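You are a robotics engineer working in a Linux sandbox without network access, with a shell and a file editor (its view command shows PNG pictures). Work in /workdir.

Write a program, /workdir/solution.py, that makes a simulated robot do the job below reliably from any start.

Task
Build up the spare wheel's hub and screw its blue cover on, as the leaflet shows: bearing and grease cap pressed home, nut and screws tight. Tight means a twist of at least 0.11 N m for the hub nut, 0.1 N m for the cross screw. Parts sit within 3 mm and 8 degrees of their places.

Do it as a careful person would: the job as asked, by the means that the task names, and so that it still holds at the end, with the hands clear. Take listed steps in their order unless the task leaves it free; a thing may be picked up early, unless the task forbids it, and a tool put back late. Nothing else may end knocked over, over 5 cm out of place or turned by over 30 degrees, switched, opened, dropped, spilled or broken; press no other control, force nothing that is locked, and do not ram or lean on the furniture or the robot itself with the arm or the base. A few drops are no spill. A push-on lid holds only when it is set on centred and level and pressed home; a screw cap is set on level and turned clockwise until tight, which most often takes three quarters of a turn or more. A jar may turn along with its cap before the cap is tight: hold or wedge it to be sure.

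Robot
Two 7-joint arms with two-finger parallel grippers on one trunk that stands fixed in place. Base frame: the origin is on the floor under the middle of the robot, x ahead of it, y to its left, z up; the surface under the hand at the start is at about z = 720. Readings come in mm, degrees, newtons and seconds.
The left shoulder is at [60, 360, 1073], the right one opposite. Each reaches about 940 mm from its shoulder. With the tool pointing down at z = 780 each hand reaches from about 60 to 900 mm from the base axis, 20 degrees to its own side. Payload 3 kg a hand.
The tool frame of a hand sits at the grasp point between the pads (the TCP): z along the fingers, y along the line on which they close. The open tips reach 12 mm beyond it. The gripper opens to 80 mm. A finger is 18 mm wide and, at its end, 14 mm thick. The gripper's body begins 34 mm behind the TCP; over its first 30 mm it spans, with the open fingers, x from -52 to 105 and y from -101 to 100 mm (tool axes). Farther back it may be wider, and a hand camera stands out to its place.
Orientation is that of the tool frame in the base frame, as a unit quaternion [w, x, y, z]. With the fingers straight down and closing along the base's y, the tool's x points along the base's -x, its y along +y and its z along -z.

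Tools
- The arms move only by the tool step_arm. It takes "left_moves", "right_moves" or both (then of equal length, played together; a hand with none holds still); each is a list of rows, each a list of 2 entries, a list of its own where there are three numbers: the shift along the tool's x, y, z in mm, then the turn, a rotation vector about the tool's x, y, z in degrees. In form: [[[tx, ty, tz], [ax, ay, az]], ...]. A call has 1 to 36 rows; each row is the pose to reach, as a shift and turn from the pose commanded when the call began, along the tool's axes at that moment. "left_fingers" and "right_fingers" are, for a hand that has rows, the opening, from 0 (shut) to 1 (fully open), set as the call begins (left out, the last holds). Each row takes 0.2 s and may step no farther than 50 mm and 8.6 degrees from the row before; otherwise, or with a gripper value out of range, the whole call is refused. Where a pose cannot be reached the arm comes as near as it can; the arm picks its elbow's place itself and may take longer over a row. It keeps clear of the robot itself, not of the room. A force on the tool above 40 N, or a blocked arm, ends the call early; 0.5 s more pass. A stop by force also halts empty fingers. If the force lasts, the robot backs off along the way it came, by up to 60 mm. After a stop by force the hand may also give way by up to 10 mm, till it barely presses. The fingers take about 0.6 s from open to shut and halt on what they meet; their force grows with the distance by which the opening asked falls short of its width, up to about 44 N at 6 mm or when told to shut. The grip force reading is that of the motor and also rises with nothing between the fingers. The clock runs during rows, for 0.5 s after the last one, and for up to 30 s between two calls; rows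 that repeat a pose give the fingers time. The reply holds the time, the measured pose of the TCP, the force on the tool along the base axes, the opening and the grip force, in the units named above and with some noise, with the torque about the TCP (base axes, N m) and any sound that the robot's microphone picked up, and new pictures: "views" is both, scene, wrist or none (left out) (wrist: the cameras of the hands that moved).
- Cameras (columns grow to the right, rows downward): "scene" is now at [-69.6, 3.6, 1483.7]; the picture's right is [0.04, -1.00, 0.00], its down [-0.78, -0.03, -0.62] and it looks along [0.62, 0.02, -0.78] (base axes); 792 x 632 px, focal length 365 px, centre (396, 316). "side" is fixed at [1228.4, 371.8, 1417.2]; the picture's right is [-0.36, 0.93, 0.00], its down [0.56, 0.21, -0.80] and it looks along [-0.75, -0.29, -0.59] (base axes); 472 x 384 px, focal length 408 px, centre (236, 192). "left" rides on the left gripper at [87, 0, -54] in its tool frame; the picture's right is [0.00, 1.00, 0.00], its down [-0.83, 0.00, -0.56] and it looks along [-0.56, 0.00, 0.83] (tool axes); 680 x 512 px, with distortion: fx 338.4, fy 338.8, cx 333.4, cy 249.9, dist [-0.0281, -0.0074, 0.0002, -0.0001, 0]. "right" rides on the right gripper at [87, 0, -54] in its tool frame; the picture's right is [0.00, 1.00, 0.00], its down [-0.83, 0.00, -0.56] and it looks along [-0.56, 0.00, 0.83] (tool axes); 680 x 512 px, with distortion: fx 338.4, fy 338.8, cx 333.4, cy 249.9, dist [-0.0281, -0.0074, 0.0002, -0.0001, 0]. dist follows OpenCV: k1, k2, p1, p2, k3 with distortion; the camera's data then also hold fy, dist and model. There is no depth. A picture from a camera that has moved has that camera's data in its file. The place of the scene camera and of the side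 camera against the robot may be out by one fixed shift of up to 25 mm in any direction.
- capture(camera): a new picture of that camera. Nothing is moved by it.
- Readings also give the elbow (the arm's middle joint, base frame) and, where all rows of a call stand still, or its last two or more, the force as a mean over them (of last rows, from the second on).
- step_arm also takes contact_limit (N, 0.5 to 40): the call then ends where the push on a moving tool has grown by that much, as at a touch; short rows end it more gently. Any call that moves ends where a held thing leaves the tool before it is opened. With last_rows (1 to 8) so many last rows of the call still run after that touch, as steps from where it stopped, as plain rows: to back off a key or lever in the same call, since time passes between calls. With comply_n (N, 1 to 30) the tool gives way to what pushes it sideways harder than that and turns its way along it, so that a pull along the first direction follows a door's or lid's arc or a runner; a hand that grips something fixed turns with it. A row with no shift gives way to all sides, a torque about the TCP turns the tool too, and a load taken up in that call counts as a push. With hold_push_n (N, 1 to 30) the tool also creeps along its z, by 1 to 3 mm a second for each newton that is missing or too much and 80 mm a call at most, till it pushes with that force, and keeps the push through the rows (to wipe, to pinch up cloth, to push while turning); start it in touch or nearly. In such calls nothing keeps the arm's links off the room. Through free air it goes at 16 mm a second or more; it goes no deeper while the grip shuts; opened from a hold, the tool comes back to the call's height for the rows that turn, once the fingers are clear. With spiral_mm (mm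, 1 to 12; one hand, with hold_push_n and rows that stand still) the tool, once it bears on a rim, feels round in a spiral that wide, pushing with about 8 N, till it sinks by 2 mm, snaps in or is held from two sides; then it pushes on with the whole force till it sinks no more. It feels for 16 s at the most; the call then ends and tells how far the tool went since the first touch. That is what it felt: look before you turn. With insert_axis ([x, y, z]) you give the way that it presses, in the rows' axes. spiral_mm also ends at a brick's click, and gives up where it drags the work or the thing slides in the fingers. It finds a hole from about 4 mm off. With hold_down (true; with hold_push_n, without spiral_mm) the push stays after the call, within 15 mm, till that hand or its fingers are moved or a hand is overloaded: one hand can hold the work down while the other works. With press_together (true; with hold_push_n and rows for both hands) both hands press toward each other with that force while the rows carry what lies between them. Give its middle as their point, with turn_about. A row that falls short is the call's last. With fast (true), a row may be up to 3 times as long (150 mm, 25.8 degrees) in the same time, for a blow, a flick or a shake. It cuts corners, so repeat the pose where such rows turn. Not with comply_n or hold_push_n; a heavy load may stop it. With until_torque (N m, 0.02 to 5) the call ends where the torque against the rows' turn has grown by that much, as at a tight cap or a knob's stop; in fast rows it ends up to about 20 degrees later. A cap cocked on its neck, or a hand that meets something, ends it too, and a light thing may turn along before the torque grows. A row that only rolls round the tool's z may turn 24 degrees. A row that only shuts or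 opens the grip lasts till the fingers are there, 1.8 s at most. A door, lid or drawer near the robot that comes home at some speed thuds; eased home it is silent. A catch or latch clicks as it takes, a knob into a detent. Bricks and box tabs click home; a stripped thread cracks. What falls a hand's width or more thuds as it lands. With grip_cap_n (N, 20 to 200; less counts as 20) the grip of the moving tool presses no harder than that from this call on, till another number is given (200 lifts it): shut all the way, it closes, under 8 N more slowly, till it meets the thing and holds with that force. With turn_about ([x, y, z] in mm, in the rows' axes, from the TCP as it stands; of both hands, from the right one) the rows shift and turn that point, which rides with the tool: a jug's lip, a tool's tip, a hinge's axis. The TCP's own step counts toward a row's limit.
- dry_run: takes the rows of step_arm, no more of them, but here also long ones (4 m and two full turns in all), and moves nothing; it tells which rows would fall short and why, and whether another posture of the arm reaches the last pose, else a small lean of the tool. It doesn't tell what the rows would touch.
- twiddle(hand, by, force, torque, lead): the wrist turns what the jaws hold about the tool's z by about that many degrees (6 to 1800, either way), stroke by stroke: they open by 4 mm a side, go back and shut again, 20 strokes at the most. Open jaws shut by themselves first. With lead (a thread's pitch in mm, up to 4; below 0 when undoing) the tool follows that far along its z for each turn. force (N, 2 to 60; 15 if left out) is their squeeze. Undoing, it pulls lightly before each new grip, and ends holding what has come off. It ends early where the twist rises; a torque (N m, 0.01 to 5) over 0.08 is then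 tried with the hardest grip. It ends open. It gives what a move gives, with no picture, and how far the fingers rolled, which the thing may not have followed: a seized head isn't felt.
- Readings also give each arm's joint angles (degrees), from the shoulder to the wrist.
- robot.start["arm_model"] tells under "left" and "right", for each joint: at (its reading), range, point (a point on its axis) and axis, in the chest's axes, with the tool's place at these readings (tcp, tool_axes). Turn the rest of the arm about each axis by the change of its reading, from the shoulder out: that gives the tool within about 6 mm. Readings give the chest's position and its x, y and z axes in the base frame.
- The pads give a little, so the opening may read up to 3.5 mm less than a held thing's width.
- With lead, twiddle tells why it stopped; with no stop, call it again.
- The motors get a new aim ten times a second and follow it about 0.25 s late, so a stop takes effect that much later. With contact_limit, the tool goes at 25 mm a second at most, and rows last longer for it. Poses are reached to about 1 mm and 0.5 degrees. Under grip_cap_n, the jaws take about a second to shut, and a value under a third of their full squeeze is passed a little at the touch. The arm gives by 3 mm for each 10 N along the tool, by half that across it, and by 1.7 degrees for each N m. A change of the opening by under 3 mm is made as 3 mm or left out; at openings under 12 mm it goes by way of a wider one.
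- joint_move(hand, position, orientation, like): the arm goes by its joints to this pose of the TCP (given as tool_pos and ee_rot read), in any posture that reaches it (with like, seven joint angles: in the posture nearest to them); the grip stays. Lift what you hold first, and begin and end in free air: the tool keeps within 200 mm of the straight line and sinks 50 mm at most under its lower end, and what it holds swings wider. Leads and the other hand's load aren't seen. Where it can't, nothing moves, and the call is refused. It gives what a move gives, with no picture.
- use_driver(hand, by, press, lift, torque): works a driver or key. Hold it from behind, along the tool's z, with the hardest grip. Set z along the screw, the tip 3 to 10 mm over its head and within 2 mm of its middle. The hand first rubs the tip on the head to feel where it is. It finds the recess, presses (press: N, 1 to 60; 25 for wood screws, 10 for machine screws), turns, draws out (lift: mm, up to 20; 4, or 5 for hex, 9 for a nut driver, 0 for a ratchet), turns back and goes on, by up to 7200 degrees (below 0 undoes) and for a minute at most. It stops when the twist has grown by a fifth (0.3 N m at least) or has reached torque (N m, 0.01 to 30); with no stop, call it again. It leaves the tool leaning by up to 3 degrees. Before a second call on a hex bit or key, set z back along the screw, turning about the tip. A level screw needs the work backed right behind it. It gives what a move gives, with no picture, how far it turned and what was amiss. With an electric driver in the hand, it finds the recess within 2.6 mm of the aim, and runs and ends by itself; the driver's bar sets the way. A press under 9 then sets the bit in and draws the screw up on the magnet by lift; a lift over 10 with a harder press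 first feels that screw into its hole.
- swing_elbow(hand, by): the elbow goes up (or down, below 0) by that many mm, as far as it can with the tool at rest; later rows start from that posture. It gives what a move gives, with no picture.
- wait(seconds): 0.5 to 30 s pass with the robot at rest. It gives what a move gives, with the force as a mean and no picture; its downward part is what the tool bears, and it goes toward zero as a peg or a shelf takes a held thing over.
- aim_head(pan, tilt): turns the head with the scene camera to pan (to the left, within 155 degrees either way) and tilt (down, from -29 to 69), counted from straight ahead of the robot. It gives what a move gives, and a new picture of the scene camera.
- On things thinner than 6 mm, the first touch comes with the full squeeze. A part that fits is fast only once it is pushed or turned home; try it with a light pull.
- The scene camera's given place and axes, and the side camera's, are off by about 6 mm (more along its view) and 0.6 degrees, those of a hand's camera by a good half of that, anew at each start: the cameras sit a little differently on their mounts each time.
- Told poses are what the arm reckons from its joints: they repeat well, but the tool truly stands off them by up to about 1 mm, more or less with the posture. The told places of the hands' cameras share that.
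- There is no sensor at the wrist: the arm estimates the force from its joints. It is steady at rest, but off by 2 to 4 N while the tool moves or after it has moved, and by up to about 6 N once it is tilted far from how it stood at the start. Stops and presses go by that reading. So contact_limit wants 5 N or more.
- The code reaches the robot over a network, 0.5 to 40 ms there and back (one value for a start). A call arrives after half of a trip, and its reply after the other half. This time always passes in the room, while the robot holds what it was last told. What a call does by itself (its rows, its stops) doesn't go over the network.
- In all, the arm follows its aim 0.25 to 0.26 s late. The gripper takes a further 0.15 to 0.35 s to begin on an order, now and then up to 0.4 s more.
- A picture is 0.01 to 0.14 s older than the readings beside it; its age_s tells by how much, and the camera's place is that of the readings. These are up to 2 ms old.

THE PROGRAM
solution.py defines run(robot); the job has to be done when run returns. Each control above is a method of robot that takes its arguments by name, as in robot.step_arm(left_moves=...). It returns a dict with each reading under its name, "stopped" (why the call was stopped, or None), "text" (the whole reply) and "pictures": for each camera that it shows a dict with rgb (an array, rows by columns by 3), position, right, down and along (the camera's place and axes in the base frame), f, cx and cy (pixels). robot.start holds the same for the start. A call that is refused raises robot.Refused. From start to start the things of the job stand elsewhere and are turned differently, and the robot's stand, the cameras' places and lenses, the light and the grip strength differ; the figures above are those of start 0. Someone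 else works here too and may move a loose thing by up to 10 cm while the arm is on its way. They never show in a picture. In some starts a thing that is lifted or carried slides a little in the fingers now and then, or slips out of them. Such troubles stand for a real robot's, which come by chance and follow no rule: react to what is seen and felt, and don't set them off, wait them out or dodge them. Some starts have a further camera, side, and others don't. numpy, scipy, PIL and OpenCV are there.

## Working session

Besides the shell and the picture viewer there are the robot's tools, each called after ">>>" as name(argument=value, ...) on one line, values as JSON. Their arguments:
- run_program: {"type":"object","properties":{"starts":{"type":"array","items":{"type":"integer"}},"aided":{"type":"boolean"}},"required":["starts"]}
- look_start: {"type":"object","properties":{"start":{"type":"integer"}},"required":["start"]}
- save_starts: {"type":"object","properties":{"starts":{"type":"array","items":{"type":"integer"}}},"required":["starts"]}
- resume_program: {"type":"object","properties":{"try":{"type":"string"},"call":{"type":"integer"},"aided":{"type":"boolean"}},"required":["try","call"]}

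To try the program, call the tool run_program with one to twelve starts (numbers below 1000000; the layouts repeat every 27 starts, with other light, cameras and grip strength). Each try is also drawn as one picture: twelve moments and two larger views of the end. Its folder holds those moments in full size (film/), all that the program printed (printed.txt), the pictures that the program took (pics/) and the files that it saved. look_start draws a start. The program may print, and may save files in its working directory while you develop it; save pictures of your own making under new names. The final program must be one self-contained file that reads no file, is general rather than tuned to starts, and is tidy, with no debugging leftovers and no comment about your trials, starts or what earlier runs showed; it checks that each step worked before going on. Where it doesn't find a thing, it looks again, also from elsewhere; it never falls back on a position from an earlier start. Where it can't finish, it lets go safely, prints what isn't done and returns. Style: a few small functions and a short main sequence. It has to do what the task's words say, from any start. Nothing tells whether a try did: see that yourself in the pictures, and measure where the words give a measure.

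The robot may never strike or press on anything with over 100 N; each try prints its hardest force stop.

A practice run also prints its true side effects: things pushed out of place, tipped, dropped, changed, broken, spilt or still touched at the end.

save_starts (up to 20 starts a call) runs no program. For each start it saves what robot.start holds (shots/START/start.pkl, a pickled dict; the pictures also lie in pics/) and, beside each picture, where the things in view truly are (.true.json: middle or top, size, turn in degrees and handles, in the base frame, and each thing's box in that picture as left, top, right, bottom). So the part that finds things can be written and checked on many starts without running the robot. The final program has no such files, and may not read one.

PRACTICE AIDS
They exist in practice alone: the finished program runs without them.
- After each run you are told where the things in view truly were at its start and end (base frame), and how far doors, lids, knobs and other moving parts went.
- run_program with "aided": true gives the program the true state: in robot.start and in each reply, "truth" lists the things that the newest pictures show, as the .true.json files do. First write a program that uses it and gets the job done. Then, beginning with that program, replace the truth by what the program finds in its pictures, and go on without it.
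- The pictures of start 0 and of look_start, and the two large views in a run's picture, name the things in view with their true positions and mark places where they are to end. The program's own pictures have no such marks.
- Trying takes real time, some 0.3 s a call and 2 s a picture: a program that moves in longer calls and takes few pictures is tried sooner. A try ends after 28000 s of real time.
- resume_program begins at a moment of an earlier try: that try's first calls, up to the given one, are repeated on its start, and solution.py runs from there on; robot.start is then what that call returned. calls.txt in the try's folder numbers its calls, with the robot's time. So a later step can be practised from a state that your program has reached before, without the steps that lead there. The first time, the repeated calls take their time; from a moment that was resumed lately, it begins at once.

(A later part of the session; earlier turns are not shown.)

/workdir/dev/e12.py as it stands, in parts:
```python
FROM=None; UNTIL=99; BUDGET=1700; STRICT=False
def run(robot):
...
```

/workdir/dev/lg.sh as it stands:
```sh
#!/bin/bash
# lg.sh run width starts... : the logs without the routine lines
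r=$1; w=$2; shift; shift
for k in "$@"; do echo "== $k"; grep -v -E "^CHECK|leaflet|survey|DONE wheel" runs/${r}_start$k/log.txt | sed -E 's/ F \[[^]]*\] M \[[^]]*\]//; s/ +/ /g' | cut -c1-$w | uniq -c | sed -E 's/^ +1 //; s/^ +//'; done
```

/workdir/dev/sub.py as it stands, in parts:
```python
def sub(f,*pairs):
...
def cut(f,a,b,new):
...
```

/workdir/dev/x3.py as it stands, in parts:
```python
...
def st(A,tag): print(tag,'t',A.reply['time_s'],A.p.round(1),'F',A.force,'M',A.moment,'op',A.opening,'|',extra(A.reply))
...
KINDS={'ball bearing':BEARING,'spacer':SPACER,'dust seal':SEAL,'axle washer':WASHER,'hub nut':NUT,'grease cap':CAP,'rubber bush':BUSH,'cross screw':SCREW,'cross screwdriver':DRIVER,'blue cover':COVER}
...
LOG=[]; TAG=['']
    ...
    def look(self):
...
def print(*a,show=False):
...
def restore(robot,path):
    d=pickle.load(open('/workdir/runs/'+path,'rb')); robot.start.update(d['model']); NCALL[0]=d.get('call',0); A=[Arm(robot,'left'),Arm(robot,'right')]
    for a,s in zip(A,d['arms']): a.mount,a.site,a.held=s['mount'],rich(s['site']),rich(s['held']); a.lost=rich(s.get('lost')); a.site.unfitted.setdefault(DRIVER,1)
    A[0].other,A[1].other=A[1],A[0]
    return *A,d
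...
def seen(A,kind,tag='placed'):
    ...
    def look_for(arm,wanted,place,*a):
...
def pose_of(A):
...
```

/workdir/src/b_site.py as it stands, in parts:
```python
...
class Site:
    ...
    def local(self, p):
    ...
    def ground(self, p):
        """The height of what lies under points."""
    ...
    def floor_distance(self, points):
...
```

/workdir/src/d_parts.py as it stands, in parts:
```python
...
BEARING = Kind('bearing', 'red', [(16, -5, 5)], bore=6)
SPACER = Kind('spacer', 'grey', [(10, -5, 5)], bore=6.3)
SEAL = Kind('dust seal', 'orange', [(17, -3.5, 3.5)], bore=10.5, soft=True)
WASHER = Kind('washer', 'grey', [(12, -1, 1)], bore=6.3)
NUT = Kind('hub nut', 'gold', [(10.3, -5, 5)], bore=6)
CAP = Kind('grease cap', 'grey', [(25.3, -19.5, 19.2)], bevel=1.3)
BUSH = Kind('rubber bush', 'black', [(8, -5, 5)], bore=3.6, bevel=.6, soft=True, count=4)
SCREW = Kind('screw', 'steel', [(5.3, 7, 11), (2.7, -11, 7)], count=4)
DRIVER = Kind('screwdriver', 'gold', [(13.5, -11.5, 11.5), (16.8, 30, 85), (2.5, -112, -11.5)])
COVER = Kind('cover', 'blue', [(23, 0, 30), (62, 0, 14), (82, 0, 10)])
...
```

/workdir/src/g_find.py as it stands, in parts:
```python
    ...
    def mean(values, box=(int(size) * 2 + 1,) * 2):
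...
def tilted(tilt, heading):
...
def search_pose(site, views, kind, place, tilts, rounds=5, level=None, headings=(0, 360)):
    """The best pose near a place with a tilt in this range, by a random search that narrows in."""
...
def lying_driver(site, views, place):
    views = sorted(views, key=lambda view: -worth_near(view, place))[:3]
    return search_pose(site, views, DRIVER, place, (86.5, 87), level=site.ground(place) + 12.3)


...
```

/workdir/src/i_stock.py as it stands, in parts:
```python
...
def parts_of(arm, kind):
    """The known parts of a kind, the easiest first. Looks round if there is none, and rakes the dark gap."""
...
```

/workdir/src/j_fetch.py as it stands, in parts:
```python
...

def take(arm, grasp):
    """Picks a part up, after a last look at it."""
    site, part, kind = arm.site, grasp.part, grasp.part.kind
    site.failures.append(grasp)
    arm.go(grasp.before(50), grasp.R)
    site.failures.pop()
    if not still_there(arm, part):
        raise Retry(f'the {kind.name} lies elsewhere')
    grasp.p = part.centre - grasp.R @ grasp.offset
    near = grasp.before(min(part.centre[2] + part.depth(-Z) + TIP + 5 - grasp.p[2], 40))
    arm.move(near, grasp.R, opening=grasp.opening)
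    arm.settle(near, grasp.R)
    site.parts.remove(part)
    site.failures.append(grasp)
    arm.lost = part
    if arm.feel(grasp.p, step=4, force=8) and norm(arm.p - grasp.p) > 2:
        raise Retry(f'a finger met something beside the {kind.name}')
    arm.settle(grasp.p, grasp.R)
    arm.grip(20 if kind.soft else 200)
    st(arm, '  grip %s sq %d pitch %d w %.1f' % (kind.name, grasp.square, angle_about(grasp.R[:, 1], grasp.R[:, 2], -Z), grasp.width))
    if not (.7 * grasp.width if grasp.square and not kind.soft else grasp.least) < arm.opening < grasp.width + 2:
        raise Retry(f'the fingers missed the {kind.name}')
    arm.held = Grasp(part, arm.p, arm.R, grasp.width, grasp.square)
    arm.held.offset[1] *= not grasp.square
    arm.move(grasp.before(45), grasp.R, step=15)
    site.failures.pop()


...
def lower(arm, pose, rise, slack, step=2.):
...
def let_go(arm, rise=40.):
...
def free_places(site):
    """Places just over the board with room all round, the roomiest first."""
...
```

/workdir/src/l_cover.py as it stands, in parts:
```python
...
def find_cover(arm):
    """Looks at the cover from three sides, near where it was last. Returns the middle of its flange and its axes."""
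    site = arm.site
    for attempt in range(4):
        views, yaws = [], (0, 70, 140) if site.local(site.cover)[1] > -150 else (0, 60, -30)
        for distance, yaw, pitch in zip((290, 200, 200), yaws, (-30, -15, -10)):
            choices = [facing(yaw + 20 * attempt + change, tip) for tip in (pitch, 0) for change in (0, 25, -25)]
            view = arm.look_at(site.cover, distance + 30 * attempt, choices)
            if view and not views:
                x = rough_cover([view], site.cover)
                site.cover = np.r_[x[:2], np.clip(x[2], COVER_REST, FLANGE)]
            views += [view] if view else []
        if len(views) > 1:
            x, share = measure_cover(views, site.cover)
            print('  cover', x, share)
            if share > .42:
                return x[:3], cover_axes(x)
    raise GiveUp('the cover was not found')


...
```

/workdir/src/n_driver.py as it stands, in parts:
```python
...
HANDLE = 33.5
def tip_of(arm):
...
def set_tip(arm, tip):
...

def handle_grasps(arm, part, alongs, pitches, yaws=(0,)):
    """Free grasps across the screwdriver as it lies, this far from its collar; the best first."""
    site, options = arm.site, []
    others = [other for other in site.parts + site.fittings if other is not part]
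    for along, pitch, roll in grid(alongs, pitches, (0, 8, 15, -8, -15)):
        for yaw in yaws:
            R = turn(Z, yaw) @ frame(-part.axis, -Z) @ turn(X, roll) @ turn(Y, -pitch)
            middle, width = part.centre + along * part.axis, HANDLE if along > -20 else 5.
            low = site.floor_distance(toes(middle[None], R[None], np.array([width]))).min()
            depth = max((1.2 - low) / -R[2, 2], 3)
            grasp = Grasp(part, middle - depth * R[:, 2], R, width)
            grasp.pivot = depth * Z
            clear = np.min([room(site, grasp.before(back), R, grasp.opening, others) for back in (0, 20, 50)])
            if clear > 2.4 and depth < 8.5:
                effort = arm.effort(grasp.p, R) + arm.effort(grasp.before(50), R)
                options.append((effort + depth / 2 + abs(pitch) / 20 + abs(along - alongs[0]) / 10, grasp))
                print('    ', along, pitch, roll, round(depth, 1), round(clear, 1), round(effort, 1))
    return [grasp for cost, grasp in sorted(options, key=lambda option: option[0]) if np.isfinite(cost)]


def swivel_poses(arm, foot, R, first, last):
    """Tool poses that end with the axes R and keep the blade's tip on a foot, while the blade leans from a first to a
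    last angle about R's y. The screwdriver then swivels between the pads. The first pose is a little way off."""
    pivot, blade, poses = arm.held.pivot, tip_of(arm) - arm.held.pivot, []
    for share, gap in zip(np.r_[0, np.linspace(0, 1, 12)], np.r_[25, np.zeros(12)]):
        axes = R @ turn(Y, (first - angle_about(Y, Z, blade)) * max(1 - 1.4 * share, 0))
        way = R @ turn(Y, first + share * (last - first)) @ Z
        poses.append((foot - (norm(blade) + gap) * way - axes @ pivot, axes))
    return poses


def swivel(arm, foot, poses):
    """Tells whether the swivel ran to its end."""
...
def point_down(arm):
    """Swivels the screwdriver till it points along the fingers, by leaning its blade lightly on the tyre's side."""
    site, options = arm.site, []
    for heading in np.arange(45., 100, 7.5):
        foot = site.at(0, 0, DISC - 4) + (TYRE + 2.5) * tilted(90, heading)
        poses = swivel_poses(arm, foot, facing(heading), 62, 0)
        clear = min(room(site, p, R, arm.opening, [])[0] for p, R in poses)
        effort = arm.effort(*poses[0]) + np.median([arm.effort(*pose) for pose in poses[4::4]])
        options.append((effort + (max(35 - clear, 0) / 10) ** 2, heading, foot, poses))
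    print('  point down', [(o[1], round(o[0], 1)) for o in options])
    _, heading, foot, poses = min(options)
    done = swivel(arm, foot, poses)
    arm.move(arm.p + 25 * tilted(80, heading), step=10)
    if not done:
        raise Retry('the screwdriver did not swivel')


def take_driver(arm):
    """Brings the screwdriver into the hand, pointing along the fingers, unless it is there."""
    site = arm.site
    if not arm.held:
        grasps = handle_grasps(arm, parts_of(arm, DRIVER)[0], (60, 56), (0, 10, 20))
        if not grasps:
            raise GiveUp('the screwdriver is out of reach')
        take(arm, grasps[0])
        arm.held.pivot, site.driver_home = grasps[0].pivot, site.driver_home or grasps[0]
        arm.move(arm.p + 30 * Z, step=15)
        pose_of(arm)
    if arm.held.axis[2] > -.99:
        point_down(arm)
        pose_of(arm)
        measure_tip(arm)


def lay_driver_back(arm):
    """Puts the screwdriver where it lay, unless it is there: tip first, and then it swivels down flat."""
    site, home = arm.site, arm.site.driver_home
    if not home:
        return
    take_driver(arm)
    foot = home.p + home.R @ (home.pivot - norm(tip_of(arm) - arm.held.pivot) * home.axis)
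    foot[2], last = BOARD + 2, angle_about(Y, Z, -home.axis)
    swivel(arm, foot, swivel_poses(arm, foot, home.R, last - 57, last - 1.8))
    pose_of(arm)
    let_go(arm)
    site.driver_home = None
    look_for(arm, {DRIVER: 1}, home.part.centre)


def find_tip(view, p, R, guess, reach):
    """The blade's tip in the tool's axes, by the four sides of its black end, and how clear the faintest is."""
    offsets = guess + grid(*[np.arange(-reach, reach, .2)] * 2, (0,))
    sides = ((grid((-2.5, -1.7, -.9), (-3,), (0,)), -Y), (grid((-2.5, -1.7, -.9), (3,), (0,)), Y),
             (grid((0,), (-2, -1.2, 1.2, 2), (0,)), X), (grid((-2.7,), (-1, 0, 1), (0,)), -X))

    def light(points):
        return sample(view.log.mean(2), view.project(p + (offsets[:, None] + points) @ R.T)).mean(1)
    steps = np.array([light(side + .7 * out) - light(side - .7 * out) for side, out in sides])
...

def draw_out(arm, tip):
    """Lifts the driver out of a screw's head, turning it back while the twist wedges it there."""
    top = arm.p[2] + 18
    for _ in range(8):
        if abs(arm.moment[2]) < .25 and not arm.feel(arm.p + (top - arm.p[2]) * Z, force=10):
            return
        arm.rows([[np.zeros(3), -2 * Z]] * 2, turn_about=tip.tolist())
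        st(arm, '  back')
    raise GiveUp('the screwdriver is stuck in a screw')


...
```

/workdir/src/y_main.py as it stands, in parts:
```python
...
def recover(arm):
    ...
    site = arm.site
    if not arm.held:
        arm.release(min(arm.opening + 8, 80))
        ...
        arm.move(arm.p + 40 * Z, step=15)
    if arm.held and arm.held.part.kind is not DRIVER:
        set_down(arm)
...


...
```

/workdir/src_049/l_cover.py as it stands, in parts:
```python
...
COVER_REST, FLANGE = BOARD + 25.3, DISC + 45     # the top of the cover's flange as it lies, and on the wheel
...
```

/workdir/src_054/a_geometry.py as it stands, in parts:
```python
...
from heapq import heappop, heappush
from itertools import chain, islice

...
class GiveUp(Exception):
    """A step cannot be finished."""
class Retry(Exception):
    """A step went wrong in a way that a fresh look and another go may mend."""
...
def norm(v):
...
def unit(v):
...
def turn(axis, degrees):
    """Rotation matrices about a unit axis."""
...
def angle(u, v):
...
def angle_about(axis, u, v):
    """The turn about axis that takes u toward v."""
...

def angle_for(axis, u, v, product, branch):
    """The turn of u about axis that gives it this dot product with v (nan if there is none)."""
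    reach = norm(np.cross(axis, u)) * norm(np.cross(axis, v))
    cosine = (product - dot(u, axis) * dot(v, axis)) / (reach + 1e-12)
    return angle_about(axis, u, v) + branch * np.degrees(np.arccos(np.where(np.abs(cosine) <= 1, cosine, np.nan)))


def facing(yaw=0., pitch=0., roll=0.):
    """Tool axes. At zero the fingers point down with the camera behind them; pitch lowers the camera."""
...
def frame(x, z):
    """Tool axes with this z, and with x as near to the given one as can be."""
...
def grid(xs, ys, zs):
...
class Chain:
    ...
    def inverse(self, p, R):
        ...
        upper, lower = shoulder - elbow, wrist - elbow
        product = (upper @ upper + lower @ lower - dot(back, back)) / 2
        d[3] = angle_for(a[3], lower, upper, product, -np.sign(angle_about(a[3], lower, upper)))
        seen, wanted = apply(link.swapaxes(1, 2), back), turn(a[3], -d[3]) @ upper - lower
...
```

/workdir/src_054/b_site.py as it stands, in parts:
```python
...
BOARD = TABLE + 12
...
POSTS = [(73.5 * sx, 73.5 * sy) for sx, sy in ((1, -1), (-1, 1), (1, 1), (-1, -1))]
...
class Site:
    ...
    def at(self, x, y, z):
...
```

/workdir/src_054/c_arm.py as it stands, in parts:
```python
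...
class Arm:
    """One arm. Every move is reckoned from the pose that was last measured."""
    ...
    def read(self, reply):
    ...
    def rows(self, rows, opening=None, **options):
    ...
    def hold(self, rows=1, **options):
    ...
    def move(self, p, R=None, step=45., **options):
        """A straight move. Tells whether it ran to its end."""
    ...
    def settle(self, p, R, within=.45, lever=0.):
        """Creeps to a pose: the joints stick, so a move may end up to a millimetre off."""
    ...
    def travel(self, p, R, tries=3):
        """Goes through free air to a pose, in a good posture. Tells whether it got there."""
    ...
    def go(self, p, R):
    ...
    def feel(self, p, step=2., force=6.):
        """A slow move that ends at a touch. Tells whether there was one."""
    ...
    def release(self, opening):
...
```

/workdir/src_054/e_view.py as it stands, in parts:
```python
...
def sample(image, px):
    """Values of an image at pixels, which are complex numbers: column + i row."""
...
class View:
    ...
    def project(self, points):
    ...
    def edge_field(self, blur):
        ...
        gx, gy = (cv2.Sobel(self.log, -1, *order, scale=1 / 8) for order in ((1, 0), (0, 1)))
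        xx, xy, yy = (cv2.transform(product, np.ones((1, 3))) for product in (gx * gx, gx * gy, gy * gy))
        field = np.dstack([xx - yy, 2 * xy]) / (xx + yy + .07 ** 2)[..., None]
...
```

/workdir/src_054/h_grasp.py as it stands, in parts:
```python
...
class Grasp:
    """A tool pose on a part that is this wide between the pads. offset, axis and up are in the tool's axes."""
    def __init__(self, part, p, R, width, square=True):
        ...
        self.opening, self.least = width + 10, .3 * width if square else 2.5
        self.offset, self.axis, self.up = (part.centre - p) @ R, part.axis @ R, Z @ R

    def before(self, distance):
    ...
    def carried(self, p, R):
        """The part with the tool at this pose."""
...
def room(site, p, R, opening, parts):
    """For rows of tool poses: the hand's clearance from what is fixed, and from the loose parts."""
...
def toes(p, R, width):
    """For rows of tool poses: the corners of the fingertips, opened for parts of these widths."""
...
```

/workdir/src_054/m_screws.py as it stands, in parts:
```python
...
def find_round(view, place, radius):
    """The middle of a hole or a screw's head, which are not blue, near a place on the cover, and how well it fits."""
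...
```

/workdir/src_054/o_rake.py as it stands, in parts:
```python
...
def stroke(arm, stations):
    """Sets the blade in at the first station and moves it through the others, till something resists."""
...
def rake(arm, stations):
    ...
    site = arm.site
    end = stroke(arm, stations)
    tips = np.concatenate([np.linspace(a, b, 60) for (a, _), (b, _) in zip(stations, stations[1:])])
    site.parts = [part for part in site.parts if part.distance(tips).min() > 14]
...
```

```bash
cd /workdir; cat > /tmp/ed.py <<'EOF'
exec(open('/workdir/dev/sub.py').read())
sub('l_cover.py',"share > .42","share > .38")
cut('n_driver.py','def handle_grasps','def swivel_poses','''def driver_grasps(arm, part, alongs, pitches, yaws=(0,)):
    """Free grasps across the screwdriver as it lies, this far from its collar; the best first."""
    site, options = arm.site, []
    others = [other for other in site.parts + site.fittings if other is not part]
    for (along, pitch, roll), yaw in product(grid(alongs, pitches, (0, 8, 15, -8, -15)), yaws):
        R = turn(Z, yaw) @ frame(-part.axis, -Z) @ turn(X, roll) @ turn(Y, -pitch)
        middle, width = part.centre + along * part.axis, HANDLE if along >= 0 else 5.
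        low = site.floor_distance(toes(middle[None], R[None], np.array([width]))).min()
        depth = max((1.2 - low) / -R[2, 2], 3)
        grasp = Grasp(part, middle - depth * R[:, 2], R, width, along >= 0)
        grasp.pivot = depth * Z
        clear = np.min([room(site, grasp.before(back), R, grasp.opening, others) for back in (0, 20, 50)])
        if clear > 2.4 and depth < 8.5:
            tried = sum(norm(grasp.p - failed.p) + 20 * norm((R - failed.R).ravel()) < 3 for failed in site.failures)
            effort = arm.effort(grasp.p, R) + arm.effort(grasp.before(50), R) + 5 * tried
            options.append((effort + depth / 2 + abs(pitch) / 20 + abs(along - alongs[0]) / 10, grasp))
    return [grasp for cost, grasp in sorted(options, key=lambda option: option[0]) if np.isfinite(cost)]


def carry_driver_home(arm, part):
    """Moves the screwdriver from where it has fallen to where it lay, by any grasp."""
    home = arm.site.driver_home
    for grasp in driver_grasps(arm, part, (45, 60, 75, 0, -30, -60), (0, 20, -20, 35, -35), (0, 180)) if home else ():
        R = frame(Z, home.part.axis) @ frame(Z, part.axis).T @ grasp.R
        p = home.part.centre + Z - R @ grasp.offset
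        if room(arm.site, p, R, grasp.opening, [])[0] > 2.4 and np.isfinite(arm.effort(p, R)):
            take(arm, grasp)
            lower(arm, (p, R), 8, 20)
            let_go(arm)
            return look_for(arm, {DRIVER: 1}, home.part.centre)
    raise GiveUp('the screwdriver is out of reach')


''')
cut('n_driver.py','def take_driver','def draw_out','''def take_driver(arm):
    """Brings the screwdriver into the hand, pointing along the fingers, unless it is there."""
    if not arm.held:
        part = parts_of(arm, DRIVER)[0]
        grasp = next(iter(driver_grasps(arm, part, (60, 56), (0, 10, 20))), None)
        if not grasp:
            carry_driver_home(arm, part)
            raise Retry('the screwdriver lay badly')
        take(arm, grasp)
        arm.move(arm.p + 30 * Z, step=15)
    if arm.held.pivot is None:
        arm.release(arm.held.opening)
        raise Retry('the screwdriver is not held by its handle')
    if arm.held.axis[2] > -.9:
        point_down(arm)
        measure_tip(arm)
    if abs(tip_of(arm)[0]) > 12:
        lay_driver_down(arm)
        raise Retry('the screwdriver sat askew in the hand')


def lay_driver_down(arm):
    """Puts the held screwdriver where it lay: tip first, and then it swivels down flat."""
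    home = arm.site.driver_home
    foot = home.p + home.R @ (home.pivot - norm(tip_of(arm) - arm.held.pivot) * home.axis)
    foot[2], last = BOARD + 2, angle_about(Y, Z, -home.axis)
    swivel(arm, foot, swivel_poses(arm, foot, home.R, last - 57, last - 1.8))
    let_go(arm)
    look_for(arm, {DRIVER: 1}, home.part.centre)


def lay_driver_back(arm):
    """Sees to it that the screwdriver lies where it did."""
    def at_home():
        part = None if arm.held else parts_of(arm, DRIVER)[0]
        return part and norm(part.centre - home.part.centre) < 25 and angle(part.axis, home.part.axis) < 15
    home = arm.site.driver_home
    if home and not at_home():
        take_driver(arm)
        lay_driver_down(arm)
        if not at_home():
            raise Retry('the screwdriver has rolled away')
    arm.site.driver_home = None


def see_tip(arm, view, reach):
    """Finds the blade's tip in a picture, by the four sides of its black end. Tells whether they were clear."""
    pivot, blade = arm.held.pivot, tip_of(arm) - arm.held.pivot
    swings, sideways, _ = grid(np.arange(-reach, reach, .2), np.arange(-4, 4, .2), (0,)).T
    tips = pivot + turn(Y, np.degrees(swings / norm(blade))) @ blade + sideways[:, None] * Y
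    sides = ((grid((-2.5, -1.7, -.9), (-3,), (0,)), -Y), (grid((-2.5, -1.7, -.9), (3,), (0,)), Y),
             (grid((0,), (-2, -1.2, 1.2, 2), (0,)), X), (grid((-2.7,), (-1, 0, 1), (0,)), -X))

    def light(points):
        return sample(view.log.mean(2), view.project(arm.p + (tips[:, None] + points) @ arm.R.T)).mean(1)
    steps = np.array([light(side + .7 * out) - light(side - .7 * out) for side, out in sides])
    best = (np.sign(steps) * np.sqrt(np.abs(steps))).sum(0).argmax()
    print('  tip', tips[best], '%.2f' % steps[:, best].min())
    if steps[:, best].min() > .04:
        set_tip(arm, tips[best])
        return True
    return False


def measure_tip(arm):
    """Finds the held driver's length by touching the board, and its tip in a picture."""
    place, R = free_places(arm.site)[0] * [1, 1, 0] + BOARD * Z, facing(angle_about(Z, Y, arm.R[:, 1]))
    arm.go(place + 30 * Z - R @ tip_of(arm), R)
    view = arm.look()
    if not see_tip(arm, view, 12):
        see_tip(arm, view, 50)
    tip = tip_of(arm)
    arm.move(place + 12 * Z - R @ tip, R, step=10)
    if abs(tip[0]) < 12 and arm.feel(place - 14 * Z - R @ tip, step=1):
        st(arm, 'tip touch')
        set_tip(arm, np.r_[tip[:2], arm.p[2] - BOARD + .3])
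    arm.move(arm.p + 12 * Z)
    see_tip(arm, arm.look(), 12)
    pose_of(arm)


def aim_driver(arm, post):
    """Measures a screw's head and the driver's tip, and brings the tip over the head. Returns the head."""
    head, R = arm.site.at(*post, FLANGE + 4), facing(40)
    arm.go(head + 15 * Z + 18 * unit(arm.site.at(0, 0, head[2]) - head) - R @ tip_of(arm), R)
    view = arm.look()
    head = find_round(view, head - 2.5 * Z, 5.)[0] + 2.5 * Z
    print('  head', arm.site.local(head))
    see_tip(arm, view, 7)
    arm.move(head + 7 * Z - R @ tip_of(arm), R)
    arm.settle(head + 7 * Z - R @ tip_of(arm), R, .4, lever=tip_of(arm)[2])
    return head


''')
cut('n_driver.py','def draw_out',None,'''def draw_out(arm):
    """Lifts the driver out of a screw's head, turning it back while the twist wedges it there."""
    top = arm.p[2] + 18
    for _ in range(8):
        if abs(arm.moment[2]) < .25 and not arm.feel(arm.p + (top - arm.p[2]) * Z, force=10):
            return
        arm.rows([[np.zeros(3), -2 * Z]] * 2, turn_about=tip_of(arm).tolist())
        st(arm, '  back')
    raise GiveUp('the screwdriver is stuck in a screw')


def tighten(arm, post):
    """Drives a screw till the twist rises with the tip in its head."""
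    for attempt in range(6):
        take_driver(arm)
        head = aim_driver(arm, post)
        arm.read(arm.robot.use_driver(hand=arm.side, by=2400, press=12, lift=4, torque=.35))
        reach = arm.p + arm.R @ tip_of(arm) - head
        st(arm, 'driven %s' % reach)
        tight = 'twist has grown' in str(arm.stopped) and reach[2] < 0 and norm(reach[:2]) < 5
        draw_out(arm)
        print('  ', seen(arm, SCREW))
        if tight:
            return
        if attempt % 2:
            measure_tip(arm)
    raise GiveUp('a screw does not get tight')
''')
sub('n_driver.py',"""    if arm.held.pivot is None:
        arm.release(arm.held.opening)
        raise Retry('the screwdriver is not held by its handle')
""","","            take(arm, grasp)\n            lower(arm, (p, R), 8, 20)","            grasp.pivot = None\n            take(arm, grasp)\n            lower(arm, (p, R), 8, 20)")
sub('j_fetch.py',"""    arm.held.offset[1] *= not grasp.square
""","""    arm.held.offset[1] *= not grasp.square
    arm.held.pivot = grasp.pivot
""","""    arm.lost = part
""","""    arm.lost = part
    if kind is DRIVER:
        site.driver_home = site.driver_home or grasp
""")
sub('h_grasp.py',"""        self.offset, self.axis, self.up =""","""        self.pivot = None                             # the point about which the screwdriver swivels between the pads
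        self.offset, self.axis, self.up =""")
sub('y_main.py',"if arm.held and arm.held.part.kind is not DRIVER:","if arm.held and arm.held.pivot is None:")
sub('a_geometry.py',"import chain, islice","import chain, islice, product")
sub('a_geometry.py',"def angle_for(axis, u, v, product, branch):","def angle_for(axis, u, v, wanted, branch):","cosine = (product - dot","cosine = (wanted - dot",
"        product = (upper @ upper","        span = (upper @ upper","lower, upper, product,","lower, upper, span,")
sub('e_view.py',"(cv2.transform(product, np.ones((1, 3))) for product in","(cv2.transform(square, np.ones((1, 3))) for square in")
sub('g_find.py',"""    return search_pose(site, views, DRIVER, place, (86.5, 87), level=site.ground(place) + 12.3)
""","""    flat = search_pose(site, views, DRIVER, place, (86.5, 87), level=site.ground(place) + 12.3)
    if flat.score > 1.2:
        return flat
    return max(flat, search_pose(site, views, DRIVER, place, (60, 110)), key=lambda part: part.score)
""")
sub('o_rake.py',"""    end = stroke(arm, stations)
""","""    take_driver(arm)
    end = stroke(arm, stations)
    if not see_tip(arm, arm.look(), 4):
        measure_tip(arm)
""")
EOF
python /tmp/ed.py; cat > dev/e17.py <<'EOF'
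# drop tests: DROPS = [(kind name, x, y, z or None)], from a checkpoint
FROM='053_start7/ck_20.pkl'; UNTIL=99; BUDGET=900; STRICT=False
EOF
python - <<'EOF'
s=open('/workdir/dev/e12.py').read()
open('/workdir/dev/e12.py','w').write(s.replace("FROM=None;","FROM='053_start7/ck_20.pkl';",1))
EOF
dev/mk.sh dev/x3.py dev/e12.py; sed -i 's/a.site.unfitted.setdefault(DRIVER,1)/a.site.dropped=bool(a.site.dropped); a.site.cover=a.site.at(15,-365,COVER_REST) if "cover" not in dict(s["site"][2]) else a.site.cover/; s/if k not in (.views.,.check.)/if k not in ("views","check","wheel_before")/' dev/x3.py; dev/mk.sh dev/x3.py dev/e12.py; sed -n 810,814p runs/053_start7/calls.txt | cut -c1-150
```

```text
2157 solution.py
2157 solution.py
810 1251.2 s step_arm
811 1251.2 s capture
812 1252.0 s step_arm
813 1255.2 s joint_move
814 1258.0 s joint_move
```

>>> resume_program(try="053_start7", call=812, aided=true)

```text
start 7: the program ran to its end; ended at 1471 s after 92 calls; force stops 1, the hardest at 40 N; side effects: none; picture: runs/055_start7/film.png
truly, at the start (base frame, mm): spacer middle [601.0, 540.0, 737.0], turned -175.0 degrees; dust seal middle [652.0, 560.0, 735.0], turned -30.0 degrees; axle washer middle [562.0, 495.0, 743.0], turned -90.0 degrees; rubber bush middle [491.0, 645.0, 737.0], turned 145.0 degrees; rubber bush middle [460.0, 591.0, 737.0], turned -167.0 degrees; rubber bush middle [487.0, 536.0, 737.0], turned -90.0 degrees; rubber bush middle [605.0, 492.0, 737.0], turned -37.0 degrees; blue cover middle [452.0, -150.0, 772.0], turned -90.0 degrees; ball bearing middle [666.0, 471.0, 737.0], turned 89.0 degrees; hub nut middle [562.0, 555.0, 737.0], turned -90.0 degrees; grease cap middle [589.0, 654.0, 751.0], turned 146.0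 degrees; cross screw middle [394.0, 619.0, 736.0], turned 20.0 degrees; cross screw middle [394.0, 589.0, 736.0], turned -82.0 degrees; cross screw middle [432.0, 536.0, 743.0], turned -90.0 degrees; cross screw middle [432.0, 489.0, 743.0], turned -90.0 degrees; spare wheel middle [437.0, 215.0, 779.0], turned -90.0 degrees
truly, at the end (base frame, mm): spacer middle [437.0, 215.0, 798.0], turned -177.0 degrees; dust seal middle [437.0, 216.0, 797.0], turned -23.0 degrees; axle washer middle [437.0, 215.0, 805.0], turned -84.0 degrees; rubber bush middle [511.0, 142.0, 816.0], turned -175.0 degrees; rubber bush middle [363.0, 142.0, 816.0], turned -160.0 degrees; rubber bush middle [363.0, 288.0, 816.0], turned -177.0 degrees; rubber bush middle [510.0, 289.0, 816.0], turned -30.0 degrees; blue cover middle [437.0, 214.0, 837.0], turned -90.0 degrees; ball bearing middle [437.0, 215.0, 788.0], turned 93.0 degrees; hub nut middle [437.0, 215.0, 811.0], turned -104.0 degrees; grease cap middle [437.0, 215.0, 803.0], turned -114.0 degrees; cross screw middle [511.0, 141.0, 817.0], turned 101.0 degrees; cross screwdriver middle [339.0, 545.0, 747.0], turned 93.0 degrees; old engine middle [586.0, -606.0, 852.0], turned -90.0 degrees
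ALL DONE t 1471.1 calls 903
```

```bash
cd /workdir; dev/lg.sh 055 260 7 | sed 's/np.float64//g' | cut -c1-230
```

```text
== 7
again t 1256.7 True screwdriver(-99,311|87|1.59) err [ 1.1 -14.1 -2.7]/0 0.55 0.00 [-0.5 -0.2]
grip screwdriver sq 1 pitch 9 w 33.5 t 1267.6 [338.3 466.4 751.2] op 32.9 | 
point down [((45.0), (6.0)), ((52.5), (1.0)), ((60.0), (1.8)), ((67.5), (2.3)), ((75.0), (3.3)), ((82.5), (4.3)), ((90.0), np.flo
REFUSED it found no way there; nothing moved [677. 527. 911.] [ 0. 23. -17. 121. -59. 17. 92.]
swivel t 1289.9 [571.6 388.7 952.8] op 31.5 | 
tip [ 2.57 -1.06 178.78] 0.25
tip touch t 1300.6 [517.7 547.6 909. ] op 31.5 | stopped in row 18 (left hand): the force on the tool changed by as much as was asked; the 
tip [ 2.77 -1.06 177.3 ] 0.25
driver mid in tool [ 7. 0.5 75.3] model [ 1.2 -0.4 76.1] op 31.5 87 -130.0
head [ 73.28 -74.34 827. ]
tip [ 2.57 -1.26 177.3 ] 0.18
STOP call 849 the twist has grown left [506.6, 143.2, 1001.1] [-0.8, 2.0, 2.2] [28.9, -4.7, -2.9, 135.9, -1.0, 46.3, 32.2] _run_module_as_main>_run_code><module>>run>persist>tighten
driven [ 0.99 -0.78 -3.08] t 1327.6 [ 506.6 143.2 1001.1] op 31.6 | turned: 0.0 ; stopped: the twist has grown
[([73.7, 74.3, 816.0], 0, -107.0), ([73.6, -73.7, 816.0], 0, 101.0)]
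DONE tighten screw 1 t 1329.9 
head [-73.43 73.9 827. ]
tip [ 2.37 -0.26 177.3 ] 0.18
STOP call 861 the twist has grown left [364.5, 288.0, 1000.8] [-1.2, 2.0, 2.0] [26.2, -39.8, -14.2, 165.4, -10.9, 53.4, -4.2] _run_module_as_main>_run_code><module>>run>persist>tighten
driven [ 0.18 -1.21 -3.48] t 1359.7 [ 364.5 288. 1000.8] op 32.5 | turned: 5.0 ; stopped: the twist has grown
[([73.7, 74.3, 816.0], 0, -107.0), ([-74.4, -73.6, 816.0], 0, 130.0), ([-74.3, 73.4, 816.0], 0, 72.0), ([73.6, -73.7, 816.0], 0, 101.0)]
DONE tighten screw 2 t 1362.3 
head [ 72.82 73.92 827. ]
tip [ 2.77 0.34 177.3 ] 0.22
STOP call 872 the twist has grown left [511.1, 288.7, 1000.5] [-1.4, 1.8, 3.1] [-21.1, -12.3, 29.8, 142.2, 8.9, 47.7, -16.8] _run_module_as_main>_run_code><module>>run>persist>tighten
driven [ 2.05 -0.74 -3.78] t 1405.0 [ 511.1 288.7 1000.5] op 33.1 | turned: 168.0 ; stopped: the twist has grown
[([72.7, 74.3, 817.0], 0, 85.0), ([-74.4, -73.6, 817.0], 0, 130.0), ([73.6, -73.7, 817.0], 0, 101.0)]
DONE tighten screw 3 t 1407.3 
head [-73.45 -74.19 827. ]
tip [ 3.57 -0.26 177.28] 0.03
STOP call 884 the twist has grown left [362.7, 142.3, 1000.4] [-1.9, 1.2, 1.9] [47.0, -26.7, -11.9, 156.8, -6.4, 48.2, 0.0] _run_module_as_main>_run_code><module>>run>persist>tighten
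driven [-0.71 0.39 -3.88] t 1435.4 [ 362.7 142.3 1000.4] op 33.4 | turned: 52.0 ; stopped: the twist has grown
[([73.7, 74.3, 817.0], 0, 85.0), ([-74.4, -73.6, 817.0], 0, 71.0), ([-74.3, 73.4, 817.0], 0, 72.0), ([73.6, -73.7, 817.0], 0, 101.0)]
DONE tighten screw 4 t 1437.8 
swivel t 1453.2 [340.2 466.7 753.6] op 32.6 | 
look_for ['screwdriver'] [-99. 311. 744.] ['screwdriver(-97,316|87|1.53) err [ 0.8 -14. -2.7]/0']
DONE lay the screwdriver back t 1464.5 
DONE draw the hand back t 1470.4 
ALL DONE t 1471.1 calls 903
```

```bash
cd /workdir; sed -i "s#^FROM='053_start7/ck_20.pkl';#FROM=None;#" dev/e12.py; cat > dev/inject.py <<'EOF'

QUOTA={BEARING:1,SPACER:1,SEAL:1,WASHER:1,NUT:1,CAP:1,BUSH:3,SCREW:3,DRIVER:2,COVER:2}
def drop(arm,way):
    kind=arm.held.part.kind; QUOTA[kind]-=1; held=arm.held; arm.held=None
    arm.move(arm.p+way,step=30,opening=min(arm.opening+12,80)); arm.lost=held.carried(arm.p,arm.R); arm.hold(5)
    print('INJECT',kind.name,arm.site.local(arm.lost.centre).round()); raise Retry('a part slipped out')
_take=take; _move=Arm.move; DICE=[None]
def dice(arm):
    if DICE[0] is None: DICE[0]=np.random.default_rng(int(arm.site.origin.sum()*1000)%100000)
    return DICE[0]
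def take(arm,grasp):
    _take(arm,grasp); kind=grasp.part.kind; S=arm.site; D=dice(arm)
    if QUOTA[kind]>0 and (grasp.part.tilt<5 or kind is DRIVER) and S.ground(grasp.part.centre)<=BOARD:
        for _ in range(10):
            if kind is DRIVER: p=S.at(D.uniform(-100,100),D.uniform(250,320),D.uniform(840,880)); R=turn(Z,D.uniform(0,120))@arm.R; way=30*X
            else: p=S.at(0,0,D.uniform(875,900))+D.uniform(70,200)*tilted(90,D.uniform(30,150)); R=facing(D.uniform(-90,30)); way=unit((S.at(0,0,p[2])-p))*60
            if arm.travel(p,R): drop(arm,way)
def move(self,p,R=None,**k):
    if self.held and self.held.part.kind is COVER and QUOTA[COVER]>0 and norm((p-self.p)[:2])>100:
        _move(self,self.p+(p-self.p)*dice(self).uniform(0,.45),**k); drop(self,unit(p-self.p)*30)
    return _move(self,p,R,**k)
Arm.move=move
_wc=wheel_changes
def wheel_changes(site,views):
    f=_wc(site,views); T=[t for l in LOG[-3:] for t in l['truth'] or [] if t['name'] in KINDS and t['name']!='blue cover' and t['centre'][2]>775]
    print('  changes',[site.local(p).round().tolist() for p in f],'truth',sorted({(t['name'].split()[-1],*site.local(np.array(t['centre'])).round().astype(int).tolist(),t['tilt']) for t in T if 20<norm(site.local(np.array(t['centre']))[:2]) and min(norm(site.local(np.array(t['centre']))[:2]-np.array(POSTS)))>3})); return f
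EOF
sed -i 's/BUDGET=1700/BUDGET=2400/' dev/e12.py; sed -i "s/\[(o\[1\], round(o\[0\], 1)) for o in options\]/min(options)[:2]/" src/n_driver.py; dev/mk.sh dev/x3.py dev/inject.py dev/e12.py
```

```text
2183 solution.py
```

>>> run_program(starts=[5,7,11,13], aided=true)

```text
start 5: the program crashed; ended at 102 s after 74 calls; force stops 0; side effects: none; picture: runs/056_start5/film.png
truly, at the start (base frame, mm): spacer middle [775.0, 474.0, 730.0], turned 160.0 degrees; dust seal middle [734.0, 575.0, 735.0], turned -87.0 degrees; axle washer middle [662.0, 445.0, 743.0], turned -90.0 degrees; rubber bush middle [691.0, 534.0, 737.0], turned -141.0 degrees; rubber bush middle [708.0, 617.0, 737.0], turned -10.0 degrees; rubber bush middle [708.0, 489.0, 737.0], turned 7.0 degrees; rubber bush middle [703.0, 429.0, 737.0], turned 104.0 degrees; blue cover middle [552.0, -200.0, 772.0], turned -90.0 degrees; ball bearing middle [743.0, 415.0, 737.0], turned -84.0 degrees; hub nut middle [631.0, 492.0, 737.0], turned 81.0 degrees; grease cap middle [531.0, 621.0, 751.0], turned -23.0 degrees; cross screw middle [772.0, 554.0, 731.0], turned 29.0 degrees; cross screw middle [483.0, 512.0, 736.0], turned 74.0 degrees; cross screw middle [532.0, 486.0, 743.0], turned -90.0 degrees; cross screw middle [532.0, 439.0, 743.0], turned -90.0 degrees; spare wheel middle [537.0, 165.0, 779.0], turned -90.0 degrees
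truly, at the end (base frame, mm): spacer middle [775.0, 474.0, 730.0], turned 160.0 degrees; dust seal middle [734.0, 575.0, 735.0], turned -87.0 degrees; axle washer middle [662.0, 445.0, 743.0], turned -90.0 degrees; rubber bush middle [691.0, 534.0, 737.0], turned -141.0 degrees; rubber bush middle [708.0, 617.0, 737.0], turned -10.0 degrees; rubber bush middle [708.0, 489.0, 737.0], turned 7.0 degrees; rubber bush middle [703.0, 429.0, 737.0], turned 104.0 degrees; blue cover middle [552.0, -200.0, 772.0], turned -90.0 degrees; ball bearing middle [427.0, 173.0, 784.0], turned -160.0 degrees; hub nut middle [631.0, 492.0, 737.0], turned 81.0 degrees; grease cap middle [531.0, 621.0, 751.0], turned -23.0 degrees; cross screw middle [772.0, 554.0, 731.0], turned 29.0 degrees; cross screw middle [482.0, 513.0, 736.0], turned 129.0 degrees; cross screw middle [532.0, 486.0, 743.0], turned -90.0 degrees; cross screw middle [532.0, 439.0, 743.0], turned -90.0 degrees; spare wheel middle [537.0, 165.0, 779.0], turned -90.0 degrees
Traceback (most recent call last):
  File "solution.py", line 2177, in run
    step[0](*step[1:]) if STRICT else persist(*step)
                                      ~~~~~~~^^^^^^^
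  File "solution.py", line 2009, in persist
    recover(arm)
    ~~~~~~~^^^^^
  File "solution.py", line 2001, in recover
    search_wheel(arm, part.kind)
    ~~~~~~~~~~~~^^^^^^^^^^^^^^^^
  File "solution.py", line 1178, in search_wheel
    site.changes = wheel_changes(site, wheel_views(arm))
                   ~~~~~~~~~~~~~^^^^^^^^^^^^^^^^^^^^^^^^
  File "solution.py", line 2166, in wheel_changes
    f=_wc(site,views); T=[t for l in LOG[-3:] for t in l['truth'] or [] if t['name'] in KINDS and t['name']!='blue cover' and t['centre'][2]>775]
  File "solution.py", line 1170, in wheel_changes
    change = blurred(change - backdrop(change, [shown[..., None]], 25), 1)
                              ~~~~~~~~^^^^^^^^^^^^^^^^^^^^^^^^^^^^^^^^
  File "solution.py", line 784, in backdrop
    return sum(mask * mean(image * mask) / (mean(mask) + 1e-4) for mask in masks)
  File "solution.py", line 784, in <genexpr>
    return sum(mask * mean(image * mask) / (mean(mask) + 1e-4) for mask in masks)
               ~~~~~~~~~~~~~~~~~~~~~~~~~~^~~~~~~~~~~~~~~~~~~~~
ValueError: operands could not be broadcast together with shapes (434,434,3) (434,434)

start 7: the program crashed; ended at 106 s after 76 calls; force stops 0; side effects: none; picture: runs/056_start7/film.png
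truly, at the start (base frame, mm): spacer middle [601.0, 540.0, 737.0], turned -175.0 degrees; dust seal middle [652.0, 560.0, 735.0], turned -30.0 degrees; axle washer middle [562.0, 495.0, 743.0], turned -90.0 degrees; rubber bush middle [491.0, 645.0, 737.0], turned 145.0 degrees; rubber bush middle [460.0, 591.0, 737.0], turned -167.0 degrees; rubber bush middle [487.0, 536.0, 737.0], turned -90.0 degrees; rubber bush middle [605.0, 492.0, 737.0], turned -37.0 degrees; blue cover middle [452.0, -150.0, 772.0], turned -90.0 degrees; ball bearing middle [666.0, 471.0, 737.0], turned 89.0 degrees; hub nut middle [562.0, 555.0, 737.0], turned -90.0 degrees; grease cap middle [589.0, 654.0, 751.0], turned 146.0 degrees; cross screw middle [394.0, 619.0, 736.0], turned 20.0 degrees; cross screw middle [394.0, 589.0, 736.0], turned -82.0 degrees; cross screw middle [432.0, 536.0, 743.0], turned -90.0 degrees; cross screw middle [432.0, 489.0, 743.0], turned -90.0 degrees; spare wheel middle [437.0, 215.0, 779.0], turned -90.0 degrees
truly, at the end (base frame, mm): spacer middle [601.0, 540.0, 737.0], turned -175.0 degrees; dust seal middle [652.0, 560.0, 735.0], turned -30.0 degrees; axle washer middle [562.0, 495.0, 743.0], turned -90.0 degrees; rubber bush middle [491.0, 645.0, 737.0], turned 145.0 degrees; rubber bush middle [460.0, 591.0, 737.0], turned -167.0 degrees; rubber bush middle [487.0, 536.0, 737.0], turned -90.0 degrees; rubber bush middle [605.0, 492.0, 737.0], turned -37.0 degrees; blue cover middle [452.0, -150.0, 772.0], turned -90.0 degrees; ball bearing middle [409.0, 307.0, 784.0], turned 78.0 degrees; hub nut middle [562.0, 555.0, 737.0], turned -90.0 degrees; grease cap middle [563.0, 605.0, 751.0], turned 146.0 degrees; cross screw middle [432.0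, 536.0, 743.0], turned -90.0 degrees; cross screw middle [432.0, 489.0, 743.0], turned -90.0 degrees; spare wheel middle [437.0, 215.0, 779.0], turned -90.0 degrees; wheel board middle [432.0, 195.0, 738.0], turned -90.0 degrees; leaflet middle [809.0, 249.0, 853.0], turned -92.0 degrees
Traceback (most recent call last):
  File "solution.py", line 2177, in run
    step[0](*step[1:]) if STRICT else persist(*step)
                                      ~~~~~~~^^^^^^^
  File "solution.py", line 2009, in persist
    recover(arm)
    ~~~~~~~^^^^^
  File "solution.py", line 2001, in recover
    search_wheel(arm, part.kind)
    ~~~~~~~~~~~~^^^^^^^^^^^^^^^^
  File "solution.py", line 1178, in search_wheel
    site.changes = wheel_changes(site, wheel_views(arm))
                   ~~~~~~~~~~~~~^^^^^^^^^^^^^^^^^^^^^^^^
  File "solution.py", line 2166, in wheel_changes
    f=_wc(site,views); T=[t for l in LOG[-3:] for t in l['truth'] or [] if t['name'] in KINDS and t['name']!='blue cover' and t['centre'][2]>775]
  File "solution.py", line 1170, in wheel_changes
    change = blurred(change - backdrop(change, [shown[..., None]], 25), 1)
                              ~~~~~~~~^^^^^^^^^^^^^^^^^^^^^^^^^^^^^^^^
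  File "solution.py", line 784, in backdrop
    return sum(mask * mean(image * mask) / (mean(mask) + 1e-4) for mask in masks)
  File "solution.py", line 784, in <genexpr>
    return sum(mask * mean(image * mask) / (mean(mask) + 1e-4) for mask in masks)
               ~~~~~~~~~~~~~~~~~~~~~~~~~~^~~~~~~~~~~~~~~~~~~~~
ValueError: operands could not be broadcast together with shapes (434,434,3) (434,434)

start 11: the program crashed; ended at 98 s after 73 calls; force stops 0; side effects: none; picture: runs/056_start11/film.png
truly, at the start (base frame, mm): spacer middle [750.0, 367.0, 725.0], turned -167.0 degrees; dust seal middle [688.0, 556.0, 735.0], turned -106.0 degrees; axle washer middle [612.0, 395.0, 743.0], turned -90.0 degrees; rubber bush middle [534.0, 568.0, 737.0], turned -145.0 degrees; rubber bush middle [564.0, 490.0, 737.0], turned 111.0 degrees; rubber bush middle [576.0, 451.0, 737.0], turned -8.0 degrees; rubber bush middle [730.0, 431.0, 725.0], turned -55.0 degrees; blue cover middle [502.0, -250.0, 772.0], turned -90.0 degrees; ball bearing middle [672.0, 395.0, 737.0], turned -90.0 degrees; hub nut middle [582.0, 357.0, 737.0], turned -170.0 degrees; grease cap middle [481.0, 571.0, 751.0], turned 2.0 degrees; cross screw middle [456.0, 479.0, 736.0], turned -69.0 degrees; cross screw middle [482.0, 483.0, 743.0], turned -90.0 degrees; cross screw middle [482.0, 436.0, 743.0], turned -90.0 degrees; cross screw middle [482.0, 389.0, 743.0], turned -90.0 degrees; spare wheel middle [487.0, 115.0, 779.0], turned -90.0 degrees
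truly, at the end (base frame, mm): spacer middle [750.0, 367.0, 725.0], turned -167.0 degrees; dust seal middle [688.0, 556.0, 735.0], turned -106.0 degrees; axle washer middle [612.0, 395.0, 743.0], turned -90.0 degrees; rubber bush middle [534.0, 568.0, 737.0], turned -145.0 degrees; rubber bush middle [564.0, 490.0, 737.0], turned 111.0 degrees; rubber bush middle [576.0, 451.0, 737.0], turned -8.0 degrees; rubber bush middle [730.0, 431.0, 725.0], turned -55.0 degrees; blue cover middle [502.0, -250.0, 772.0], turned -90.0 degrees; ball bearing middle [438.0, 144.0, 788.0], turned 13.0 degrees; hub nut middle [582.0, 357.0, 737.0], turned -170.0 degrees; grease cap middle [481.0, 571.0, 751.0], turned 2.0 degrees; cross screw middle [482.0, 483.0, 743.0], turned -90.0 degrees; cross screw middle [482.0, 436.0, 743.0], turned -90.0 degrees; cross screw middle [482.0, 389.0, 743.0], turned -90.0 degrees; spare wheel middle [487.0, 115.0, 779.0], turned -90.0 degrees; wheel board middle [482.0, 95.0, 738.0], turned -90.0 degrees
Traceback (most recent call last):
  File "solution.py", line 2177, in run
    step[0](*step[1:]) if STRICT else persist(*step)
                                      ~~~~~~~^^^^^^^
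  File "solution.py", line 2009, in persist
    recover(arm)
    ~~~~~~~^^^^^
  File "solution.py", line 2001, in recover
    search_wheel(arm, part.kind)
    ~~~~~~~~~~~~^^^^^^^^^^^^^^^^
  File "solution.py", line 1178, in search_wheel
    site.changes = wheel_changes(site, wheel_views(arm))
                   ~~~~~~~~~~~~~^^^^^^^^^^^^^^^^^^^^^^^^
  File "solution.py", line 2166, in wheel_changes
    f=_wc(site,views); T=[t for l in LOG[-3:] for t in l['truth'] or [] if t['name'] in KINDS and t['name']!='blue cover' and t['centre'][2]>775]
  File "solution.py", line 1170, in wheel_changes
    change = blurred(change - backdrop(change, [shown[..., None]], 25), 1)
                              ~~~~~~~~^^^^^^^^^^^^^^^^^^^^^^^^^^^^^^^^
  File "solution.py", line 784, in backdrop
    return sum(mask * mean(image * mask) / (mean(mask) + 1e-4) for mask in masks)
  File "solution.py", line 784, in <genexpr>
    return sum(mask * mean(image * mask) / (mean(mask) + 1e-4) for mask in masks)
               ~~~~~~~~~~~~~~~~~~~~~~~~~~^~~~~~~~~~~~~~~~~~~~~
ValueError: operands could not be broadcast together with shapes (434,434,3) (434,434)

start 13: the program crashed; ended at 99 s after 66 calls; force stops 0; side effects: none; picture: runs/056_start13/film.png
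truly, at the start (base frame, mm): spacer middle [830.0, 404.0, 725.0], turned -99.0 degrees; dust seal middle [757.0, 499.0, 735.0], turned -105.0 degrees; axle washer middle [662.0, 345.0, 743.0], turned -90.0 degrees; rubber bush middle [738.0, 451.0, 737.0], turned 36.0 degrees; rubber bush middle [502.0, 519.0, 737.0], turned 16.0 degrees; rubber bush middle [652.0, 381.0, 737.0], turned -82.0 degrees; rubber bush middle [703.0, 332.0, 737.0], turned -126.0 degrees; blue cover middle [552.0, -300.0, 772.0], turned -90.0 degrees; ball bearing middle [764.0, 383.0, 737.0], turned -21.0 degrees; hub nut middle [797.0, 323.0, 725.0], turned -179.0 degrees; grease cap middle [647.0, 505.0, 751.0], turned -115.0 degrees; cross screw middle [481.0, 443.0, 736.0], turned 25.0 degrees; cross screw middle [550.0, 521.0, 736.0], turned 139.0 degrees; cross screw middle [532.0, 386.0, 743.0], turned -90.0 degrees; cross screw middle [492.0, 406.0, 736.0], turned -119.0 degrees; spare wheel middle [537.0, 65.0, 779.0], turned -90.0 degrees
truly, at the end (base frame, mm): spacer middle [830.0, 404.0, 725.0], turned -99.0 degrees; dust seal middle [757.0, 499.0, 735.0], turned -105.0 degrees; axle washer middle [662.0, 345.0, 743.0], turned -90.0 degrees; rubber bush middle [738.0, 451.0, 737.0], turned 36.0 degrees; rubber bush middle [502.0, 519.0, 737.0], turned 16.0 degrees; rubber bush middle [652.0, 381.0, 737.0], turned -82.0 degrees; rubber bush middle [703.0, 332.0, 737.0], turned -126.0 degrees; blue cover middle [552.0, -300.0, 772.0], turned -90.0 degrees; ball bearing middle [493.0, 90.0, 788.0], turned -65.0 degrees; hub nut middle [797.0, 323.0, 725.0], turned -179.0 degrees; grease cap middle [647.0, 505.0, 751.0], turned -115.0 degrees; cross screw middle [532.0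, 386.0, 743.0], turned -90.0 degrees; cross screw middle [491.0, 407.0, 736.0], turned -174.0 degrees; spare wheel middle [537.0, 65.0, 779.0], turned -90.0 degrees; wheel board middle [532.0, 45.0, 738.0], turned -90.0 degrees; leaflet middle [899.0, 61.0, 853.0], turned -89.0 degrees
Traceback (most recent call last):
  File "solution.py", line 2177, in run
    step[0](*step[1:]) if STRICT else persist(*step)
                                      ~~~~~~~^^^^^^^
  File "solution.py", line 2009, in persist
    recover(arm)
    ~~~~~~~^^^^^
  File "solution.py", line 2001, in recover
    search_wheel(arm, part.kind)
    ~~~~~~~~~~~~^^^^^^^^^^^^^^^^
  File "solution.py", line 1178, in search_wheel
    site.changes = wheel_changes(site, wheel_views(arm))
                   ~~~~~~~~~~~~~^^^^^^^^^^^^^^^^^^^^^^^^
  File "solution.py", line 2166, in wheel_changes
    f=_wc(site,views); T=[t for l in LOG[-3:] for t in l['truth'] or [] if t['name'] in KINDS and t['name']!='blue cover' and t['centre'][2]>775]
  File "solution.py", line 1170, in wheel_changes
    change = blurred(change - backdrop(change, [shown[..., None]], 25), 1)
                              ~~~~~~~~^^^^^^^^^^^^^^^^^^^^^^^^^^^^^^^^
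  File "solution.py", line 784, in backdrop
    return sum(mask * mean(image * mask) / (mean(mask) + 1e-4) for mask in masks)
  File "solution.py", line 784, in <genexpr>
    return sum(mask * mean(image * mask) / (mean(mask) + 1e-4) for mask in masks)
               ~~~~~~~~~~~~~~~~~~~~~~~~~~^~~~~~~~~~~~~~~~~~~~~
ValueError: operands could not be broadcast together with shapes (434,434,3) (434,434)
```

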